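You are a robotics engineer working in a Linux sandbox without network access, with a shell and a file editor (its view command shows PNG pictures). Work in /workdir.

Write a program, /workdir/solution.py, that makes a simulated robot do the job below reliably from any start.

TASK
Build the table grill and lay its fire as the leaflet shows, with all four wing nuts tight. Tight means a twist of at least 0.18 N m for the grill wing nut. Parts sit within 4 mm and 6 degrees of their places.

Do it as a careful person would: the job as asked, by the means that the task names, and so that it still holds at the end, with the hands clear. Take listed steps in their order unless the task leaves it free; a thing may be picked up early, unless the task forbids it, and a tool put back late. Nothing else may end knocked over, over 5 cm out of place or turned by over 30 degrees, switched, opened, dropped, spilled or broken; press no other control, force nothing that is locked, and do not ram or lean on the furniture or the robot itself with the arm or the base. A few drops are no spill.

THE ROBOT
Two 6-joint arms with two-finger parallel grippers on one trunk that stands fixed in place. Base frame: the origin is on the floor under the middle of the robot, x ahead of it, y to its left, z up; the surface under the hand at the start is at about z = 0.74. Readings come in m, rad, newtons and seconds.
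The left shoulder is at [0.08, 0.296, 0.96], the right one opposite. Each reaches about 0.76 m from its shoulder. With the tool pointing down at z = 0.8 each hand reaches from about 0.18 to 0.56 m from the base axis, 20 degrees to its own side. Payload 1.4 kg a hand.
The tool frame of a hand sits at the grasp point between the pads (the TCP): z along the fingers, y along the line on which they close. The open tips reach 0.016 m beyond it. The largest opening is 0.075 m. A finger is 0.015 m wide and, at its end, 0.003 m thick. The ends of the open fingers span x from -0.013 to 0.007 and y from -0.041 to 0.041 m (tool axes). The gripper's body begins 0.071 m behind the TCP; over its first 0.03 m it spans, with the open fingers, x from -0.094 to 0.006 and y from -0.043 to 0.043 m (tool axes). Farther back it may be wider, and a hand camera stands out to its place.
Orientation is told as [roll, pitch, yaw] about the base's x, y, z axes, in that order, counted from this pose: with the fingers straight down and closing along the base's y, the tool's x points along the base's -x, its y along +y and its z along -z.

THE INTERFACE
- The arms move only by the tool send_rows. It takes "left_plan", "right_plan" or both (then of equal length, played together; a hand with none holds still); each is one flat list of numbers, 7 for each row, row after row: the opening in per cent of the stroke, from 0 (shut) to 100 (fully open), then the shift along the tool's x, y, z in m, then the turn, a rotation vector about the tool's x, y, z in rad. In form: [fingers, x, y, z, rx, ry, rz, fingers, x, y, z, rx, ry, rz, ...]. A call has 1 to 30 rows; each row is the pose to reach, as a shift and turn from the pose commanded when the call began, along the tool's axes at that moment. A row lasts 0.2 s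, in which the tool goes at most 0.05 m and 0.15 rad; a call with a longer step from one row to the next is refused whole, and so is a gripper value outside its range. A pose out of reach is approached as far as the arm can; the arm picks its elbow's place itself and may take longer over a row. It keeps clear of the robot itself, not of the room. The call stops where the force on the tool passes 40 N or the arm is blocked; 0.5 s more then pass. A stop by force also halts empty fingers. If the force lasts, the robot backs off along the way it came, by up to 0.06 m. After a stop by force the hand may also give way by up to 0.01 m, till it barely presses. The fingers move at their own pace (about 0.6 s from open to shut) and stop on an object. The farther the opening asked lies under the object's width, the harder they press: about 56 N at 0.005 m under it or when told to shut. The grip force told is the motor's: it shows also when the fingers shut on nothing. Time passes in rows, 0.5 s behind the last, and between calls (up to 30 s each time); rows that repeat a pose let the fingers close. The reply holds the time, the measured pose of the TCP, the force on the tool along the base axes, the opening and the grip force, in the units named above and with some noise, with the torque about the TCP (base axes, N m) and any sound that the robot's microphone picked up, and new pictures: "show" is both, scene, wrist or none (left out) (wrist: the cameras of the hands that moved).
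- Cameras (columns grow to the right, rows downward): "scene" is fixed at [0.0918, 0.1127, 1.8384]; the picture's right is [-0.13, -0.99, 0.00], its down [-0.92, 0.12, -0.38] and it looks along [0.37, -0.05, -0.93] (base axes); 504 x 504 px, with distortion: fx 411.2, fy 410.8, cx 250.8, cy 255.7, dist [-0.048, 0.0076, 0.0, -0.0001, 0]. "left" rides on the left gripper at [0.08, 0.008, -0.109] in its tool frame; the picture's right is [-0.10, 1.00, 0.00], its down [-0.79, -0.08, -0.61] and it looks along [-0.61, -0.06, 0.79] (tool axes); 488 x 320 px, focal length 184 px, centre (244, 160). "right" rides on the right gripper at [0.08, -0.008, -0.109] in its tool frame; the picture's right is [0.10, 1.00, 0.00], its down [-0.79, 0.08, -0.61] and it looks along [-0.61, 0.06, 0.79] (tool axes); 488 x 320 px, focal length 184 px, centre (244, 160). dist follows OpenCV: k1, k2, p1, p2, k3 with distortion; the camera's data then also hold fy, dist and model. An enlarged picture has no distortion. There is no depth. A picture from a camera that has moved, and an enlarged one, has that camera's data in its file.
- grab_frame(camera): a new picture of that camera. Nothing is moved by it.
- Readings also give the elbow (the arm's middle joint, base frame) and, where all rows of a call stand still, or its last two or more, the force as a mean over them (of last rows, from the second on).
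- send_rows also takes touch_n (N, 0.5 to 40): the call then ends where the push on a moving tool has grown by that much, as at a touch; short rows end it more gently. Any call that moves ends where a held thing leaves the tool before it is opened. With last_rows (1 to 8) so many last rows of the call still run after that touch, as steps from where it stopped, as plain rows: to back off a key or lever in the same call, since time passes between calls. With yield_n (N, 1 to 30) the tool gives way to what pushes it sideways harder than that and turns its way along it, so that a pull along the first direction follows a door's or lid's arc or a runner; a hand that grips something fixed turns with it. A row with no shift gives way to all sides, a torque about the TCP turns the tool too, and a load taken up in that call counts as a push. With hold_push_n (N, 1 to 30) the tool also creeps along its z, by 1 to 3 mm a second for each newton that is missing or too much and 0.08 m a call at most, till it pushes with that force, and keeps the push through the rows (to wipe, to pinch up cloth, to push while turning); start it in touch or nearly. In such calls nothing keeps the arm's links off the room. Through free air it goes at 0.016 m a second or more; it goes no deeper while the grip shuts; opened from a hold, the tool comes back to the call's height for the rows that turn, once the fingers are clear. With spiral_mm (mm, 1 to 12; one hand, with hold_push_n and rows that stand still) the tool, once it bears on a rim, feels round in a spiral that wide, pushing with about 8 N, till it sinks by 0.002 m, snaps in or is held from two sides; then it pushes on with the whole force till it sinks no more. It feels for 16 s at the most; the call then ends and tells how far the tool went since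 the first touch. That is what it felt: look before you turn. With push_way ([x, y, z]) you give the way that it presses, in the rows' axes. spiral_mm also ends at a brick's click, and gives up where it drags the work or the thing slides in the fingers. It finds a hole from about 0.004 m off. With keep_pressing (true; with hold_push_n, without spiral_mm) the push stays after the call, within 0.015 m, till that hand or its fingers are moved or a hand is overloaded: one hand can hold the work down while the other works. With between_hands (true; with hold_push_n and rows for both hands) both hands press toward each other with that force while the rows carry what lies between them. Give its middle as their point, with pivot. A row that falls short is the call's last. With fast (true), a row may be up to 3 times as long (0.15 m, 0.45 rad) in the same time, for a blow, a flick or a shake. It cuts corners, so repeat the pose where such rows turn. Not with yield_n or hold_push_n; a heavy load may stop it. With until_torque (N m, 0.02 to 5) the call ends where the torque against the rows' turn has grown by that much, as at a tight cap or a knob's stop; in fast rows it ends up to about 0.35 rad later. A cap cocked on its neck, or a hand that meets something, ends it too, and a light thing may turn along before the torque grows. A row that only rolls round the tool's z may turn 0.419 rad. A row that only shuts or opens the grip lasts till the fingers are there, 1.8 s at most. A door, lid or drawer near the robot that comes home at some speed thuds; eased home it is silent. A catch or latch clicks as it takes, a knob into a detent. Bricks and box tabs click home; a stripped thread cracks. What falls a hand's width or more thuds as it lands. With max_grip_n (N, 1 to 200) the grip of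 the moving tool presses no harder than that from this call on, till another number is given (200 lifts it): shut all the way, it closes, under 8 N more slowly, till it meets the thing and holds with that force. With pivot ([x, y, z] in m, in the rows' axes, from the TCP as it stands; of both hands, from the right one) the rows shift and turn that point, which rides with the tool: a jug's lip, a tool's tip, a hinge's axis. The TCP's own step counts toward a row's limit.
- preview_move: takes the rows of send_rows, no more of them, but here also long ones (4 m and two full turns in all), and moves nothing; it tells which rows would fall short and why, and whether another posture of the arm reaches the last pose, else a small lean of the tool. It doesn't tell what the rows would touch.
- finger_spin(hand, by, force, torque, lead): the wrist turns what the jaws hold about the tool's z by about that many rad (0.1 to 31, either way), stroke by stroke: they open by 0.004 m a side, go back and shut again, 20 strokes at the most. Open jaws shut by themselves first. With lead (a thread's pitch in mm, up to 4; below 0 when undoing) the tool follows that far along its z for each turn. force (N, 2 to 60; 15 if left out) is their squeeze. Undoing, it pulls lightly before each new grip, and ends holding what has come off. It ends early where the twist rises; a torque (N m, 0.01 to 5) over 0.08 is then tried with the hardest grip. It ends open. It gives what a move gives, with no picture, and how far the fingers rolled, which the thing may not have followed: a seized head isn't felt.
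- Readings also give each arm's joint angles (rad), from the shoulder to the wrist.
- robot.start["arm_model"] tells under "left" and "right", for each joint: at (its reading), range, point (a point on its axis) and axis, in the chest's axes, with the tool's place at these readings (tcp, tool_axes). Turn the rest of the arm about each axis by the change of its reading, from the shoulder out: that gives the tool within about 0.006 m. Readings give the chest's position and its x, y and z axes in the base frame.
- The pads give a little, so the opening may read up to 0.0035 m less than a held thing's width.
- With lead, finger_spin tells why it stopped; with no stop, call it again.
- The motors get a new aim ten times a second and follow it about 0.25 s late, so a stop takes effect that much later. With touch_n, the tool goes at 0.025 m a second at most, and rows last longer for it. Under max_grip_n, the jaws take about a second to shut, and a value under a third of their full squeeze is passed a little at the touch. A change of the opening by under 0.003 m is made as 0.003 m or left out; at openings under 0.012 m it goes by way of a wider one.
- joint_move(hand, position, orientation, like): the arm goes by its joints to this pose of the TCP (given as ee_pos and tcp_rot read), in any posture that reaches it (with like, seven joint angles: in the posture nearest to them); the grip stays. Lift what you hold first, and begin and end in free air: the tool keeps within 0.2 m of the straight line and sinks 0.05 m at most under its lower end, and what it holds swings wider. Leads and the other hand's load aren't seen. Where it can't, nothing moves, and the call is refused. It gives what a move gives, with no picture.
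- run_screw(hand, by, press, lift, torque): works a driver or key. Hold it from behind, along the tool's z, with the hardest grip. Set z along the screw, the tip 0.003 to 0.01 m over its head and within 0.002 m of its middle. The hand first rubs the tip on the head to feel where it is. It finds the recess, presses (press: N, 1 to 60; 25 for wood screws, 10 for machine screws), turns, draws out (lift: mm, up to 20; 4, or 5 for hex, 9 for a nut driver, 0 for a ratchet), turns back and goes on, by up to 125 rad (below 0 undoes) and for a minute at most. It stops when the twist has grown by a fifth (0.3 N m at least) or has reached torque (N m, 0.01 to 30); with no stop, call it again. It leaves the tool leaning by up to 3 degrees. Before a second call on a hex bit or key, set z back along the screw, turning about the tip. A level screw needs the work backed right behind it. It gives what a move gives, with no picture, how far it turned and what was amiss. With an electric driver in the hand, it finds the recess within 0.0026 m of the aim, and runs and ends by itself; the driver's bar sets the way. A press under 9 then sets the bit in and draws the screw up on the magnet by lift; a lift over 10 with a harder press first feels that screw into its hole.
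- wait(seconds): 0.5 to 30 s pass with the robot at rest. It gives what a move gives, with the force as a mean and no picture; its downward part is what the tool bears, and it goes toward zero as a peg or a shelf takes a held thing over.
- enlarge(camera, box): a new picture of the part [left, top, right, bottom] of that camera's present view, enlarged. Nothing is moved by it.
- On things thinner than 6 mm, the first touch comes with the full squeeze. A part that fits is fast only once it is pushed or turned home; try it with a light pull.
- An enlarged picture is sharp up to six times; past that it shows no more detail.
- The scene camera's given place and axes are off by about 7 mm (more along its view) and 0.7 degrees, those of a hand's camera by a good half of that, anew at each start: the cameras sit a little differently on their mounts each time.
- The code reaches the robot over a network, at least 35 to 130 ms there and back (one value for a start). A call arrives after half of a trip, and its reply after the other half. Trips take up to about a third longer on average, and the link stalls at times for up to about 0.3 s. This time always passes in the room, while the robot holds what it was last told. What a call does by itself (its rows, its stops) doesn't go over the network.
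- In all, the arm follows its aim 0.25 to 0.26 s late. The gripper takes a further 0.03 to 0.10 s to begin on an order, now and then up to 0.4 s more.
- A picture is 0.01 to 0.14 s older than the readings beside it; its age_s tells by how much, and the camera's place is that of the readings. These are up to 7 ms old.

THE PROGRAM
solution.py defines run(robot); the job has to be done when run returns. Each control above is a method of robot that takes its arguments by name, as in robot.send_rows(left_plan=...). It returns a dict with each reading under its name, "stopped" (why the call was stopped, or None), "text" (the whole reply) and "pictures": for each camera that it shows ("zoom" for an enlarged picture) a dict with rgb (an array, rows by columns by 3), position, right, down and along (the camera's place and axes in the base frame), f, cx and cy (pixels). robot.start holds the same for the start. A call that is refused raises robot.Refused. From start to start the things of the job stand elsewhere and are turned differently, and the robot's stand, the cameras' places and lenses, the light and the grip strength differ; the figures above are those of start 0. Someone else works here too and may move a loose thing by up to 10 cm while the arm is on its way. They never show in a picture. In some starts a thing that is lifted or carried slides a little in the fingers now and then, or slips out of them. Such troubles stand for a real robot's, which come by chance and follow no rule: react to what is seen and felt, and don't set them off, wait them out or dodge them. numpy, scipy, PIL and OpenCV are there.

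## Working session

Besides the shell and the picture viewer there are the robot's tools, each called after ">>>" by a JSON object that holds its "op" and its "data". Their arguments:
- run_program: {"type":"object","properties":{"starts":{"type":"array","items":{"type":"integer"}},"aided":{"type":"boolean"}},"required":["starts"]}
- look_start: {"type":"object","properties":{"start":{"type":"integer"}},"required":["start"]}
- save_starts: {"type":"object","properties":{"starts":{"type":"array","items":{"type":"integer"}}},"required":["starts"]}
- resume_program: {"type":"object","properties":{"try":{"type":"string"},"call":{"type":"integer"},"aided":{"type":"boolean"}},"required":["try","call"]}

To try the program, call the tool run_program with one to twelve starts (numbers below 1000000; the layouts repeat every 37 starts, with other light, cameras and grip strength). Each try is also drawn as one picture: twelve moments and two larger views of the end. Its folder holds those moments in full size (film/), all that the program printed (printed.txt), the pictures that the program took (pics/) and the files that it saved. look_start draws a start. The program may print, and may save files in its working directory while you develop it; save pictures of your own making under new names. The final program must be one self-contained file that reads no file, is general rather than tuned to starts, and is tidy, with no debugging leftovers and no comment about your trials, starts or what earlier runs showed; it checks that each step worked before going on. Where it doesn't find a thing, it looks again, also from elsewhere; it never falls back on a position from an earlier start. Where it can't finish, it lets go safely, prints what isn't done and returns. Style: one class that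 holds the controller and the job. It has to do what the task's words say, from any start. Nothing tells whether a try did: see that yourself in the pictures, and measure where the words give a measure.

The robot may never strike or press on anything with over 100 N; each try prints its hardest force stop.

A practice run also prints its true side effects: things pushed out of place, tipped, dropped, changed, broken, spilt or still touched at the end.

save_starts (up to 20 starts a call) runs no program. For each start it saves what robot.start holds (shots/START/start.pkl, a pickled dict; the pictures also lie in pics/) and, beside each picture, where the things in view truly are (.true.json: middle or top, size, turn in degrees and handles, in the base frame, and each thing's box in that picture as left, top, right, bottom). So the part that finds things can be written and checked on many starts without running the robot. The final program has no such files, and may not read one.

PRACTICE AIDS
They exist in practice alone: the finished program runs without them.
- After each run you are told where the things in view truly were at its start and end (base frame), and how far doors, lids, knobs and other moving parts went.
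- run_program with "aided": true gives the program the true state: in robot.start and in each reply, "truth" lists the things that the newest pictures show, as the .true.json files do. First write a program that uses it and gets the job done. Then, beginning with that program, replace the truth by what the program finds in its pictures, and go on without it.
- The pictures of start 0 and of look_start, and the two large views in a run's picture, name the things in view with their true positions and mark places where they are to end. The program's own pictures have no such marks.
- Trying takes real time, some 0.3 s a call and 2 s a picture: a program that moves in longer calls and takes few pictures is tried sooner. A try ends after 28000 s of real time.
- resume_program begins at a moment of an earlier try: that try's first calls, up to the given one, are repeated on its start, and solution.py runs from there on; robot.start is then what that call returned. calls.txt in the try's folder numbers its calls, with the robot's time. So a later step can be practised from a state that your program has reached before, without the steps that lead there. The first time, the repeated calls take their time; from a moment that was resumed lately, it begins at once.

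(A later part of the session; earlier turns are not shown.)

```bash
cd /workdir; ls; wc src/*.py; cat mk.py; cat ed.py
```

```text
C.sh
L.sh
__pycache__
b1.py
b2.py
b3.py
b4.py
b5.py
b6.py
b7.py
bench.py
cal0.pkl
cal2.pkl
cal4.pkl
cal5.pkl
cand
closeups.py
cu.pkl
dev.py
dev2.py
e1.py
e2.py
e3.py
e4.py
e5.py
e6.py
e7.py
e8.py
e9.py
ed.py
ev.sh
geo.py
kin.py
lay
ld.py
lg.sh
lib.py
mk.py
mont.py
parfit.py
parts.py
pics
plan.pkl
runs
shots
solution.py
src
start0
t1.py
t10.py
t11.py
t12.py
t13.py
t14.py
t15.py
t16.py
t17.py
t18.py
t19.py
t2.py
t20.py
t21.py
t22.py
t23.py
t24.py
t25.py
t26.py
t27.py
t28.py
t29.py
t3.py
t30.py
t31.py
t32.py
t33.py
t34.py
t35.py
t4.py
t40.py
t41.py
t42.py
t43.py
t44.py
t45.py
t46.py
t47.py
t48.py
t5.py
t6.py
t7.py
t8.py
t9.py
v
viz.py
   190   1007   7398 src/1_geometry.py
   127   1337   8422 src/2_parts.py
   304   2195  16419 src/3_vision.py
   192   1435   9684 src/4_arm.py
   401   2403  21348 src/5_job.py
   172   1139  10002 src/6_find.py
   235   1833  14695 src/7_plan.py
   508   3018  26630 src/8_work.py
   137    578   9081 src/dev_base.py
     5     19    321 src/dev_cal.py
     4     23    704 src/dev_show.py
    23     69   1623 src/dev_x1.py
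    23     68    916 src/dev_x10.py
    29    102   2135 src/dev_x11.py
    21     65    842 src/dev_x12.py
    19     65   1179 src/dev_x13.py
    19     64   1334 src/dev_x2.py
     3     10    168 src/dev_x3.py
    20     58    978 src/dev_x4.py
    18     47   1065 src/dev_x5.py
    15     78    899 src/dev_x6.py
    27     93   1585 src/dev_x7.py
     3      8    102 src/dev_x8.py
    12     42    752 src/dev_x9.py
  2507  15756 138282 total
import sys,glob
# mk.py [dev tail] -> solution.py ; always writes lib.py (no tail) for offline use
src='\n\n'.join(open(f).read() for f in sorted(glob.glob('/workdir/src/[0-9]_*.py')))
open('/workdir/lib.py','w').write(src)
if len(sys.argv)>1:
    tail=''.join('\n\n'+open('/workdir/src/'+f+'.py').read() for f in sys.argv[1:] if f!='final')
    open('/workdir/solution.py','w').write(src+tail)
def sub(f,a,b,n=1):
    s=open('/workdir/src/'+f).read(); assert s.count(a)>=1,(f,a); open('/workdir/src/'+f,'w').write(s.replace(a,b,n))
def cut(f,a,b,new):
    s=open('/workdir/src/'+f).read(); i=s.index(a); j=s.index(b,i) if b else len(s); open('/workdir/src/'+f,'w').write(s[:i]+new+s[j:])
```

```bash
cd /workdir; cat src/1_geometry.py src/2_parts.py
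```

```text
"""Builds the table grill and lays its fire.

Every part has a small solid model. The cameras find the parts by fitting the models' edges, and one Kalman
filter holds the parts' poses together with the errors of the arms and the cameras. Each part is then taken
with a grip that is free of collisions at both ends, steered over its seat by sight, set in and checked.
"""
from contextlib import suppress
from functools import cache
from itertools import islice, product
from types import SimpleNamespace as Bag

import cv2
import numpy as np
from scipy.linalg import block_diag
from scipy.spatial import ConvexHull
from scipy.spatial.transform import Rotation

MM = 0.001
PI = np.pi
TABLE = 0.74
UP = np.array([0.0, 0.0, 1.0])


# ---------------------------------------------------------------- poses

def pose(position=(0, 0, 0), turn=(0, 0, 0)):
    """A 4x4 pose from a position and a rotation vector or matrix."""
    T = np.eye(4)
    turn = np.asarray(turn, float)
    T[:3, :3] = turn if turn.ndim == 2 else cv2.Rodrigues(turn)[0]
    T[:3, 3] = position
    return T


def flat(x, y, z, yaw=0.0):
    return pose((x, y, z), (0, 0, yaw))


def inv(T):
    return pose(-T[:3, :3].T @ T[:3, 3], T[:3, :3].T)


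def apply(T, points):
    return np.asarray(points, float) @ T[:3, :3].T + T[:3, 3]


def rotvec(T):
    return Rotation.from_matrix(T[:3, :3]).as_rotvec()


def step(v):
    """The pose of a shift and turn given as six numbers."""
    return pose(v[:3], v[3:])


def unstep(T):
    return np.r_[T[:3, 3], rotvec(T)]


def carry(T):
    """The 6x6 matrix that turns a small step of a frame at T into the same step of the outer frame."""
    R = T[:3, :3]
    return np.block([[R, np.cross(T[:3, 3], R.T).T], [np.zeros((3, 3)), R]])


def raised(T, height):
    return flat(0, 0, height) @ T


def yaw_of(T):
    return float(np.arctan2(T[1, 0], T[0, 0]))


def wrap(angle, period=2 * PI):
    return (angle + period / 2) % period - period / 2


def norm(v):
    return np.linalg.norm(v, axis=-1)


def spread_of(shift, turn):
    """Six standard deviations from shifts in mm and turns in mrad, each one number or three."""
    return np.r_[np.broadcast_to(shift, 3), np.broadcast_to(turn, 3)] * MM


# ---------------------------------------------------------------- solids

def prism(outline, low, high, axis=2):
    """Corners (mm) of a convex outline drawn out along an axis."""
    outline = np.asarray(outline, float)
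    return np.vstack([np.insert(outline, axis, end, axis=1) for end in (low, high)])


def block(x, y, z):
    """Corners of a box; a single number stands for the span from minus to plus that."""
    x, y, z = [(-s, s) if np.isscalar(s) else s for s in (x, y, z)]
    return prism([(a, b) for a in x for b in y], *z)


def ring(radius, centre=(0, 0), sides=16):
    angles = np.arange(sides) * 2 * PI / sides
    return np.c_[np.cos(angles), np.sin(angles)] * radius + centre


def mirrored(solids, *axes):
    for axis in axes:
        solids = solids + [s * np.where(np.arange(3) == axis, -1, 1) for s in solids]
    return solids


def walls(half_x, half_y, thick, z, centre=(0, 0)):
    """Four walls round a rectangle with these inner half sizes."""
    sides = mirrored([block((half_x, half_x + thick), half_y + thick, z)], 0)
    sides += mirrored([block(half_x, (half_y, half_y + thick), z)], 1)
    return [s + (*centre, 0) for s in sides]


def depth_in(planes, points):
    """How deep each point lies in a union of convex solids (negative outside)."""
    return -(np.tensordot(points, planes[..., :3], (1, 2)) + planes[..., 3]).max(2).min(1)


def shape(solids, holes=(), spacing=1.5):
    """Half-spaces, points along the real edges and inner points of a union of convex solids.

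    A hole is (x, y, z, radius): a circle drawn on a face that looks up.
    """
    faces, edges = [], []
    for corners in solids:
        hull = ConvexHull(corners * MM)
        faces.append(np.unique(hull.equations.round(7), axis=0))
        for i, neighbours in enumerate(hull.neighbors):
            for k, j in enumerate(neighbours):
                first, second = hull.equations[i, :3], hull.equations[j, :3]
                if i < j and first @ second < 0.9999:
                    edges.append((*hull.points[np.delete(hull.simplices[i], k)], first, second))
    most = max(len(f) for f in faces)
    planes = np.array([f[np.arange(most) % len(f)] for f in faces])
    solid_edges = len(edges)
    for x, y, z, radius in holes:
        rim = np.insert(ring(radius, (x, y)), 2, z, axis=1) * MM
        for a, b in zip(rim, np.roll(rim, 1, 0)):
            inward = np.array([x, y, z]) * MM - (a + b) / 2
            edges.append((a, b, UP, inward / norm(inward)))
    start, end, first, second = np.array(edges).transpose(1, 0, 2)
    length = norm(end - start)
    count = np.maximum(1, (length / (spacing * MM)).round()).astype(int)
    edge = np.repeat(np.arange(len(edges)), count)
    along = np.concatenate([(np.arange(n) + 0.5) / n for n in count])
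    points = start[edge] + along[:, None] * (end - start)[edge]
    tangent, first, second = ((end - start) / length[:, None])[edge], first[edge], second[edge]
    # Where solids adjoin, an edge that has matter on half or all of its round is a seam.
    side = np.cross(tangent, first)
    filled = sum(depth_in(planes, points + 0.0002 * (np.cos(a) * first + np.sin(a) * side)) > 0
                 for a in (np.arange(8) + 0.5) * PI / 4)
    soft = (first * second).sum(1) > 0.8
    alone = depth_in(planes, points + 0.0002 * (first + second)) < 0
    keep = (edge >= solid_edges) | (alone & (soft | (filled != 4)))
    corners = np.vstack(solids) * MM
    low, high = corners.min(0), corners.max(0)
    inner = np.random.default_rng(0).uniform(low, high, (3000, 3))
    inner = inner[depth_in(planes, inner) > 0]
    cloud = points[np.unique((points / 0.003).round(), axis=0, return_index=True)[1]]
    return Bag(planes=planes, points=points[keep], tangent=tangent[keep], first=first[keep], second=second[keep],
               soft=soft[keep], span=(length / count)[edge][keep], low=low, high=high, cloud=cloud,
               solids=[s * MM for s in solids], box=block(*zip(low, high)), inner=inner[:40])


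def clearance(body, points, far=0.03):
    """How far the nearest of the points (in the body's frame) lies outside the body, at most far."""
    near = points[((points > body.low - far) & (points < body.high + far)).all(1)]
    return min(far, -depth_in(body.planes, near).max()) if len(near) else far


def hidden(body, eye, points, margin=-0.00015):
    """Which points the body, grown by the margin, hides from the eye (all in its frame)."""
    rays = (points - eye).astype(np.float32)
    result = np.zeros(len(points), bool)
    with np.errstate(divide="ignore", invalid="ignore"):
        ends = np.sort([(body.low - 0.004 - eye) / rays, (body.high + 0.004 - eye) / rays], axis=0)
        near = np.flatnonzero(ends[0].max(1) < np.minimum(ends[1].min(1), 1))
        if not len(near):
            return result
        rate = np.tensordot(body.planes[..., :3].astype(np.float32), rays[near], (2, 1))
        meet = (margin - body.planes[..., 3] - body.planes[..., :3] @ eye)[..., None].astype(np.float32) / rate
    enter = np.where(rate < 0, meet, 0).max(1)
    leave = np.where(rate >= 0, meet, 1).min(1)
    result[near] = (enter < np.minimum(leave, 1)).any(0)
    return result
# ---------------------------------------------------------------- the parts (mm, origin at the middle of the foot)

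CORNERS = [(100, 55), (100, -55), (-100, 55), (-100, -55)]
PLATE = ([block(120, 75, (2, 6))] + walls(76.8, 41.8, 2.4, (6, 10.2))
         + mirrored(walls(8.6, 8.6, 2.7, (6, 24), CORNERS[0]), 0, 1))
PAN_RIMS = [[(70 + r, 0), *ring(r, (70, 35), 12)[:4], (0, 35 + r)] for r in (5, 3.5)]
PAN = [block(73.5, 38.5, (0, 2))] + mirrored(
    [prism([rim[k + i] for rim in PAN_RIMS for i in (0, 1)], 0, 16) for k in range(5)], 0, 1)
LEG = [block(8, 8, (0, 62)), np.r_[prism(ring(3), 62, 89), prism(ring(2), 89, 90)]]
STUD_TIP = (0, 0, 0.088)
POCKETS = mirrored([block((31.5, 34.5), (50, 54), (20, 45)), block((55.5, 58.5), (50, 54), (20, 45)),
                    block((31.5, 58.5), (54, 57), (20, 45))], 0)
BOWL = (walls(82, 47, 3, (0, 45)) + mirrored([block(82, (39, 47), (0, 3))], 1)
        + mirrored([block((85, 115), 68, (42, 45))], 0) + POCKETS)
HANDLE = [block(11, 70, (0, 14))]
NUT = [prism(ring(8), 0, 10)] + mirrored([prism([(5, 1), (8, 1), (17, 8), (17, 18), (9, 18), (5, 10)], -2, 2, 1)], 0)
GRATE = (mirrored([block((76, 80), 45.5, (0, 5))], 0) + mirrored([block(76, (41.5, 45.5), (0, 5))], 1)
         + [block(76, (y - 3.4, y + 3.4), (0, 5)) for y in range(-33, 34, 11)]
         + mirrored([block((x - 1.25, x + 1.25), (12, 28.4), (5, 15)) for x in (17.2, 34.8, 69.5)], 0, 1))
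LOG = [prism(ring(16, (0, 13.86), 6), -25, 25, 1)]
LIGHTER = [np.r_[prism(ring(9, sides=24), 2.4, 27.6), prism(ring(8, sides=24), 0, 30)]]
RACK = ([prism(ring(1.5, (k * 9.8, 6.3), 12), -49.5, 49.5, 1) for k in range(-8, 9)]
        + mirrored([block(80, (42.4, 45.6), (0, 4.6))], 1)
        + mirrored([prism(ring(2.5, (68.4, 34.3), 12), -19, 19, 1)], 0)
        + mirrored([prism(ring(2.5, (68.4, 22), 12), 6.3, 31.3)], 0, 1))
SHIELD = ([prism([(s * x, z) for s in (1, -1) for x, z in ((70, 20), (70, 62), (55, 78))], -1.5, 1.5, 1)]
          + mirrored([block((35, 55), 1.5, (0, 20))], 0))
LEG_STAND = [block(88, 17.5, (0, 24))]
SHIELD_STAND = [block(65, 17.5, (0, 24))]
LEAFLET = [prism([(15 * k + x, 25.6 * k + z) for k in (strip, strip + 1) for x, z in ((0, 2), (3, 0))], -209, 209, 1)
           for strip in range(10)]
TRUNK = ([block((60, 166), 430, (z, z + 12)) for z in range(776, 872, 12)]
         + mirrored([prism(ring(72, (60, 300), 8), z, z + 30) for z in range(880, 1000, 30)], 1))

# Colours as log(R/G), log(G/B), log(G), less those of the table top: the mean, then the scatter.
STEEL = (-0.16, -0.23, 0.35), (0.06, 0.1, 0.7)
IRON = (-0.14, -0.23, -1.0), (0.08, 0.12, 0.6)
PAPER = (-0.14, -0.14, 0.5), (0.1, 0.14, 0.8)
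RED = (0.7, -0.08, -0.85), (0.3, 0.18, 0.8)
BEECH = (0.09, 0.15, 0.0), (0.055, 0.085, 0.65)
WOOL = (0.03, 0.27, 0.07), (0.055, 0.11, 0.65)
BRASS = (0.13, 0.6, -0.15), (0.13, 0.28, 0.8)


def kind(solids, colour, period=PI, holes=(), spacing=1.5, bars=None, load=None, **more):
    """A kind of thing; it looks the same when turned by the period about its z. A stand is known by its load.

    Bars is a box that holds a row of like edges, which count less since one is easily taken for the next.
    """
    body = looks = shape(solids, holes, spacing)
    if bars is not None:
        body.span[((body.points > bars.min(0) * MM) & (body.points < bars.max(0) * MM)).all(1)] *= 0.15
    if load:
        loaded = [solid + place for place in load[2] for solid in load[1]]
        looks, inner = shape(solids + loaded), shape(loaded).inner
        looks.inner = inner[inner[:, 2] > body.high[2]]
    handling = {"play": 1.2, "push": 9, "squeeze": 200, "toll": 8, "guided": True, "grips": [], "aslant": [], **more}
    return Bag(body=body, looks=looks, colour=np.array(colour), period=period, load=load, **handling)


# Seats are places on the foot plate. Lead is how far over its seat a part first meets what guides it, play how
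# well it is lined up there, and push how much deeper it is then aimed; guided parts cannot end off their seats.
# A grip is the point between the pads, the angle of the line they close on, the width there and a cost;
# those listed as aslant may lean across the part, at a toll for each rad, since the pads square it up.
KINDS = {
    "trunk": kind(TRUNK, IRON, spacing=8),
    "plate": kind(PLATE, STEEL),
    "leaflet": kind(LEAFLET, PAPER, 2 * PI, spacing=4),
    "leg stand": kind(LEG_STAND, IRON, load=("leg", LEG, [(x, 0, 4) for x in (-66, -22, 22, 66)])),
    "shield stand": kind(SHIELD_STAND, IRON, load=("shield", SHIELD, [(0, 0, 4)])),
    "pan": kind(PAN, STEEL, seats=[(0, 0, 6)], lead=4.2,
                grips=[(x, y, 12, PI / 2, 1.5, abs(x) / 60) for x in (0, 30, -30, 55, -55) for y in (39.25, -39.25)]
                + [(x, 0, 12, 0, 1.5, 1) for x in (74.25, -74.25)]),
    "leg": kind(LEG, IRON, PI / 2, seats=[(*corner, 6) for corner in CORNERS], lead=18, play=0.6,
                grips=[(0, 0, z, angle, 16, abs(z - 44) / 40) for angle in (0, PI / 2) for z in (44, 53)]),
    "bowl": kind(BOWL, RED, 2 * PI, [(*corner, 45, 4) for corner in CORNERS], seats=[(0, 0, 26)], lead=28, push=20,
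                 aslant=[(x, y, 28, PI / 2, 3, abs(x) / 30) for x in (0, 18, -18, 40, -40, 65, -65)
                         for y in (48.5, -48.5)]),
    "handle": kind(HANDLE, BEECH, PI, [(0, y, 14, 3.8) for y in (55, -55)], seats=[(100, 0, 71), (-100, 0, 71)],
                   lead=25, play=0.9,
                   grips=[(0, y, 9, 0, 22, abs(y) / 40) for y in (0, 22, -22)],
                   aslant=[(0, y, 11, 0, 22, 3 + abs(y) / 40) for y in (0, 25, -25)]),
    "nut": kind(NUT, BRASS, PI, [(0, 0, 10, 3.3)], 1.0, seats=[(*corner, 85) for corner in CORNERS], lead=11, play=0.6,
                grips=[(0, 0, 8, PI / 2, 16, 0), (0, 0, 12, 0, 34, 0.8)]),
    "grate": kind(GRATE, IRON, bars=block(75, 43, (-1, 5.1)), seats=[(0, 0, 29)], lead=42, play=0.9, push=6,
                  grips=[(x, y, 12.3, 0, 37, abs(x) / 25) for x in (0, 52.15, -52.15) for y in (18, -18)]),
    "log": kind(LOG, IRON, seats=[(x, 0, 34) for x in (0, 52, -52)], lead=10, squeeze=25, guided=False,
                grips=[(0, 0, 15, PI / 2, 50, 0), (0, 0, 13, 0, 32, 2)]),
    "lighter": kind(LIGHTER, WOOL, PI / 12, spacing=1.0, seats=[(26, 0, 34), (-26, 0, 34)], lead=20, squeeze=20,
                    push=18, guided=False, grips=[(0, 0, 24, angle, 18, 0) for angle in np.arange(12) * PI / 12]),
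    "rack": kind(RACK, STEEL, seats=[(0, 0, 66.2)], lead=5,
                 grips=[(x, y, 18, *way) for x in (68.4, -68.4)
                        for y, *way in ((0, PI / 2, 49, 0), (22, 0, 5, 0.5), (-22, 0, 5, 0.5))]),
    "shield": kind(SHIELD, IRON, seats=[(0, 52, 51)], lead=20, play=0.6, toll=25,
                   grips=[(x, 0, 62, PI / 2, 3, (x / 25) ** 2) for x in (0, 20, -20, 40, -40)],
                   aslant=[(x, 0, 75, PI / 2, 3, 2 + (x / 12) ** 2) for x in (0, 12, -12, 24, -24)]),
}
ORDER = ["pan", "leg", "bowl", "handle", "nut", "grate", "log", "lighter", "rack", "shield"]
THREAD = 0.006  # how far over its seat a nut meets the thread, whose pitch is 1 mm
TURNS = 38  # rad from there till it is tight
NUT_GRIP = (0, 0, 0.0105)
TIGHT = 0.38  # N m as read, with the wrist's friction


def turns_of(name, place):
    """A pose in all the turns about its z that come to the same for a kind of part; a nut may have any."""
    period = PI / 12 if name == "nut" else KINDS[name].period
    return [place @ flat(0, 0, 0, turn) for turn in np.arange(0, 6.2, period)]


@cache
def rests_of(name):
    """The different poses in which a kind of part can lie on the table, the upright one first."""
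    body = KINDS[name].body
    centre = body.cloud.mean(0)
    hull = ConvexHull(np.vstack(body.solids))
    ways = np.random.default_rng(0).normal(size=(2000, 3))
    depths = -(hull.equations[:, :3] @ centre + hull.equations[:, 3])
    shares = np.bincount((ways @ hull.equations[:, :3].T / depths).argmax(1), minlength=len(depths)) / len(ways)
    found = {}
    for face, depth, share in zip(hull.equations, depths, shares):
        found.setdefault(round(depth / 0.001), [0, face, depth])[0] += share
    rests = [] if name == "shield" else [np.eye(4)]
    for share, face, depth in sorted(found.values(), key=lambda rest: -rest[0])[:3]:
        if share > 0.12 and abs(depth - centre[2]) > 0.001:
            rests.append(pose(UP * depth, Rotation.align_vectors([-UP], [face[:3]])[0].as_matrix()) @ pose(-centre))
    return rests
```

```bash
cd /workdir; cat src/4_arm.py
```

```text
# ---------------------------------------------------------------- arm and hand

# Joint angles count from the posture with the upper arm upright and the fingers down.
AXES = np.eye(3)[[2, 1, 1, 1, 0, 2]]
LINKS = np.array([(20, 0, 41), (0, 0, 264), (245, 0, 60), (0, 0, -74), (0, 0, 0), (-44, 0, -166.3)]) * MM
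LIMITS = np.array([(-2.58, -1.53, -1.05, -3.1, -1.53, -2.06), (2.58, 2.06, 1.48, -0.035, 1.53, 2.06)])
REACH = 0.5111  # from the shoulder to the wrist, with the elbow at its limit
DOWN = pose(turn=(0, PI, 0))
FRICTION = np.array([5, 14, 10, 9, 11, 7.5]) * MM  # rad by which a moving joint trails its aim
LANDING = 0.0025  # rad by which that varies
STIFFNESS = np.array([80, 80, 80, 10, 10, 10])  # N m for each rad
# What the joint readings miss (rad): offset, sag for each N m, a slowly changing rest, and rattle.
JOINT_ERRORS = np.array([[30] * 6, [5, 5, 5, 20, 20, 20], [4.5] * 6, [0.8] * 6]) * MM
STROKE = 0.075
HOVER = 0.045
LEANS = np.arange(-3, 4) * 0.09
HOOK = 0.008  # how far behind and below an edge the fingers' ends go to draw a part along
PAD = np.array([1.2, 0, 11]) * MM  # the point between the pads that grips, in the tool's frame
JAWS = PAD + np.array([(0, 20, 0), (0, -20, 0), (0, 0, -20)]) * MM

# Sections of a finger: z, back and front x, inner and outer distance from the pad's face.
SECTIONS = [[(x, y, z) for x in (back, 7) for y in (inner, outer)] for z, back, inner, outer in (
    (16, -4, 0, 2.8), (-10.8, -25.7, 0, 7.7), (-45, -56.6, 3, 21), (-71, -94, 3, 28))]
FINGER = [np.vstack(SECTIONS[:2]), np.vstack(SECTIONS[1:]), block((-92, -50), (3, 21), (-71, -44))]
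FINGER_ENDS, FINGER_ROOTS = [np.vstack(mirrored([np.array(section)], 1)) * MM for section in SECTIONS[:2]]
FINGERS = [shape([solid * (1, side, 1) for solid in FINGER], spacing=3) for side in (1, -1)]
PALM = shape([block((-94, 8), 44, (-135, -71)), block((-85, -3), 40, (-210, -135)),
              block((8, 104), 24, (-135, -94))], spacing=20)
HOUSING = shape([block((-94, 8), 44, (-135, -71))], spacing=20)
LIMB = shape([block((-50, 310), 42, 50)], spacing=50)


def finger_tip(side):
    """The end of a finger, of which only the outline is looked for."""
    body = shape([np.vstack(SECTIONS[i:i + 2]) * (1, side, 1) for i in (0, 1)], spacing=1)
    height = body.points[:, 2]
    keep = (height > -0.036) & ((abs(body.tangent[:, 2]) > 0.3) | (height > 0.0155))
    for field in ("points", "tangent", "first", "second", "soft", "span"):
        setattr(body, field, getattr(body, field)[keep])
    body.soft[:] = True
    return body


FINGER_TIPS = [finger_tip(1), finger_tip(-1)]


def finger_places(width):
    return [flat(0, side * width / 2, 0) for side in (1, -1)]


def chain(q):
    """The tool's pose and the joints' points and axes, from the arm's foot."""
    T, points, axes = np.eye(4), [], []
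    for angle, axis, link in zip(q, AXES, LINKS):
        points.append(T[:3, 3])
        axes.append(T[:3, :3] @ axis)
        T = T @ pose(turn=axis * angle) @ pose(link)
    return T @ DOWN, np.array(points), np.array(axes)


def joints_for(T, slack=0.0):
    """Joint angles for one or many tool poses given from the arm's foot; not numbers beyond the reach and slack."""
    R = T[..., :3, :3] @ DOWN[:3, :3]
    x, y, z = np.moveaxis(T[..., :3, 3] - R @ LINKS[5], -1, 0)
    swing = np.arctan2(y, x)
    cos, sin = np.cos(swing)[..., None], np.sin(swing)[..., None]
    ahead, aside = cos * R[..., 0, :] + sin * R[..., 1, :], cos * R[..., 1, :] - sin * R[..., 0, :]
    pitch = np.arctan2(ahead[..., 2], R[..., 2, 2])
    out = np.hypot(x, y) - LINKS[0, 0] - LINKS[3, 2] * np.sin(pitch)
    up = z - LINKS[0, 2] - LINKS[3, 2] * np.cos(pitch)
    upper, fore = norm(LINKS[1:3])
    with np.errstate(invalid="ignore"):
        reach = np.hypot(out, up)
        reach = np.where((REACH < reach) & (reach < REACH + slack), REACH, reach)
        bend = np.arccos((reach ** 2 - upper ** 2 - fore ** 2) / (2 * upper * fore))
    shoulder = np.arctan2(out, up) - np.arctan2(fore * np.sin(bend), upper + fore * np.cos(bend))
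    elbow = bend - np.arctan2(LINKS[2, 0], LINKS[2, 2])
    return np.stack([swing, shoulder, elbow, pitch - shoulder - elbow, -np.arcsin(aside[..., 2].clip(-1, 1)),
                     np.arctan2(aside[..., 0], aside[..., 1])], -1)


def leeway(q):
    """How far one or many postures are from the nearest joint limit."""
    return np.nan_to_num(np.minimum(q - LIMITS[0], LIMITS[1] - q).min(-1), nan=-1)


def bearing(q, force):
    """By how much the joints are aimed beyond a posture for the fingers to exert a force."""
    tool, points, axes = chain(q)
    return np.cross(axes, apply(tool, PAD) - points) @ force / STIFFNESS


def error_weights(q):
    """How much each of the joint errors counts in a posture; sag goes by the torque of the arm's weight."""
    tool, points, axes = chain(q)
    masses = [(1.2, points[1:3].mean(0)), (1.0, points[2:4].mean(0)), (0.4, points[4]), (0.35, points[5]),
              (0.7, apply(tool, (-0.03, 0, -0.09)))]
    weights = np.ones((4, 6))
    for j in range(6):
        moment = sum(mass * (centre - points[j]) for mass, centre in masses[max(j - 1, 0):])
        weights[1, j] = 9.8 * np.cross(UP, moment) @ axes[j]
    return weights


def tool_pose(position, yaw=0.0, tilt=0.0):
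    """A tool pointing down, turned by the yaw, with the fingers tilted away from its camera's side."""
    return flat(*position, yaw) @ pose(turn=(0, -tilt, 0)) @ DOWN


@cache
def grips_of(name, fallen=False):
    """All tool poses that take and that then hold a kind of part (in its frame), with the widths and the costs.

    One that has fallen over may be taken from all round, and with the very ends of the fingers.
    """
    this, grips = KINDS[name], []
    tilts = np.radians(np.arange(-180, 180, 7.5) if fallen else np.arange(-60, 61, 7.5))
    for grip, side, tilt, short in product(this.grips + this.aslant, (PI / 2, -PI / 2), tilts, range(1 + fallen)):
        *point, angle, width, cost = grip
        middle, back = tool_pose(np.array(point) * MM, angle + side, tilt), pose(-PAD - UP * 0.003 * short)
        if hand_clearance(pose(UP) @ middle @ back, (width + 3) * MM, this.body.cloud + UP, far=0.001) > -0.001:
            for lean in LEANS if grip in this.aslant else [0]:
                grips.append((middle @ pose(turn=(lean, 0, 0)) @ back, middle @ back, width * MM,
                              cost + short + this.toll * abs(lean)))
    return [np.array(column) for column in zip(*grips)]


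def pointing(heading, lean, roll):
    """The tool's pose with the shut fingers' ends on the origin, leaning so that they point along a heading."""
    turn = pose(turn=lean * np.array([np.sin(heading), -np.cos(heading), 0])) @ tool_pose((0, 0, 0), heading + roll)
    ends = apply(turn, FINGER_ENDS)
    return pose(-ends[ends[:, 2] < ends[:, 2].min() + 0.0005].mean(0)) @ turn


def riding(tool, way):
    """How much (0 to 1) fingers that end on the origin tend to ride up on an edge when they move a way."""
    roots = apply(tool, FINGER_ROOTS)
    return np.sin(np.arctan2(roots @ way, roots[:, 2]).max().clip(0, PI / 2)) ** 2


def between(start, end, shares):
    """Poses on the straight way from one pose to another."""
    turn = rotvec(inv(start) @ end)
    return np.array([pose(start[:3, 3] + share * (end - start)[:3, 3], (start @ pose(turn=share * turn))[:3, :3])
                     for share in shares])


def row_lengths(postures, shift, turn):
    """How many rows of this shift and turn each step of a path takes."""
    tools = [chain(q)[0] for q in postures]
    steps = np.array([unstep(inv(a) @ b) for a, b in zip(tools, tools[1:])])
    return np.maximum(norm(steps[:, :3]) / shift, norm(steps[:, 3:]) / turn)


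def resampled(postures, lengths, marks):
    """The postures at these marks along a path whose steps have the given lengths."""
    return np.array([np.interp(marks, np.r_[0, np.cumsum(lengths)], joint) for joint in np.transpose(postures)]).T


def fine(postures, size=0.08):
    """The same path in steps of at most this many rad."""
    lengths = abs(np.diff(postures, axis=0)).max(1) / size + 1e-9
    marks = np.r_[0, np.cumsum(lengths)]
    return resampled(postures, lengths, np.union1d(marks, np.arange(0, marks[-1])))


def paced(postures, speed):
    """A posture for each row along a path, with a soft start and a soft end."""
    postures = fine(postures)
    lengths = row_lengths(postures, 0.04 * speed, 0.125 * speed) + 1e-9
    count = int(lengths.sum() + 2.5) if lengths.sum() > 0.33 else 1
    rows = np.arange(count)
    shares = np.cumsum(np.minimum(1, np.minimum((rows + 1) / 2, (count - rows) / 3)))
    return resampled(postures, lengths, shares / shares[-1] * lengths.sum())


def hand_clearance(tool, width, cloud, load=None, far=0.02):
    """How far the hand, with its load (body, pose in the tool), stays from the cloud and the table.

    The robot keeps its fingers off its own trunk as if they were wide open.
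    """
    cloud = cloud[norm(cloud - tool[:3, 3]) < 0.25]
    points = apply(inv(tool), cloud)
    trunk = (cloud[:, 0] < 0.167) & (cloud[:, 2] > 0.775)
    folded = np.c_[points[:, 0], abs(points[:, 1]) - np.where(trunk, STROKE, width) / 2, points[:, 2]]
    corners = [*(np.vstack(FINGERS[i].solids) + (0, side * width / 2, 0) for i, side in enumerate((1, -1))),
               *PALM.solids]
    room = min(clearance(FINGERS[0], folded, far), clearance(PALM, points, far + 0.004) - 0.004)
    if load:
        room = min(room, clearance(load[0], apply(inv(load[1]), points), far))
        corners.append(apply(load[1], load[0].box))
    return min(room, apply(tool, np.vstack(corners))[:, 2].min() - TABLE)
```

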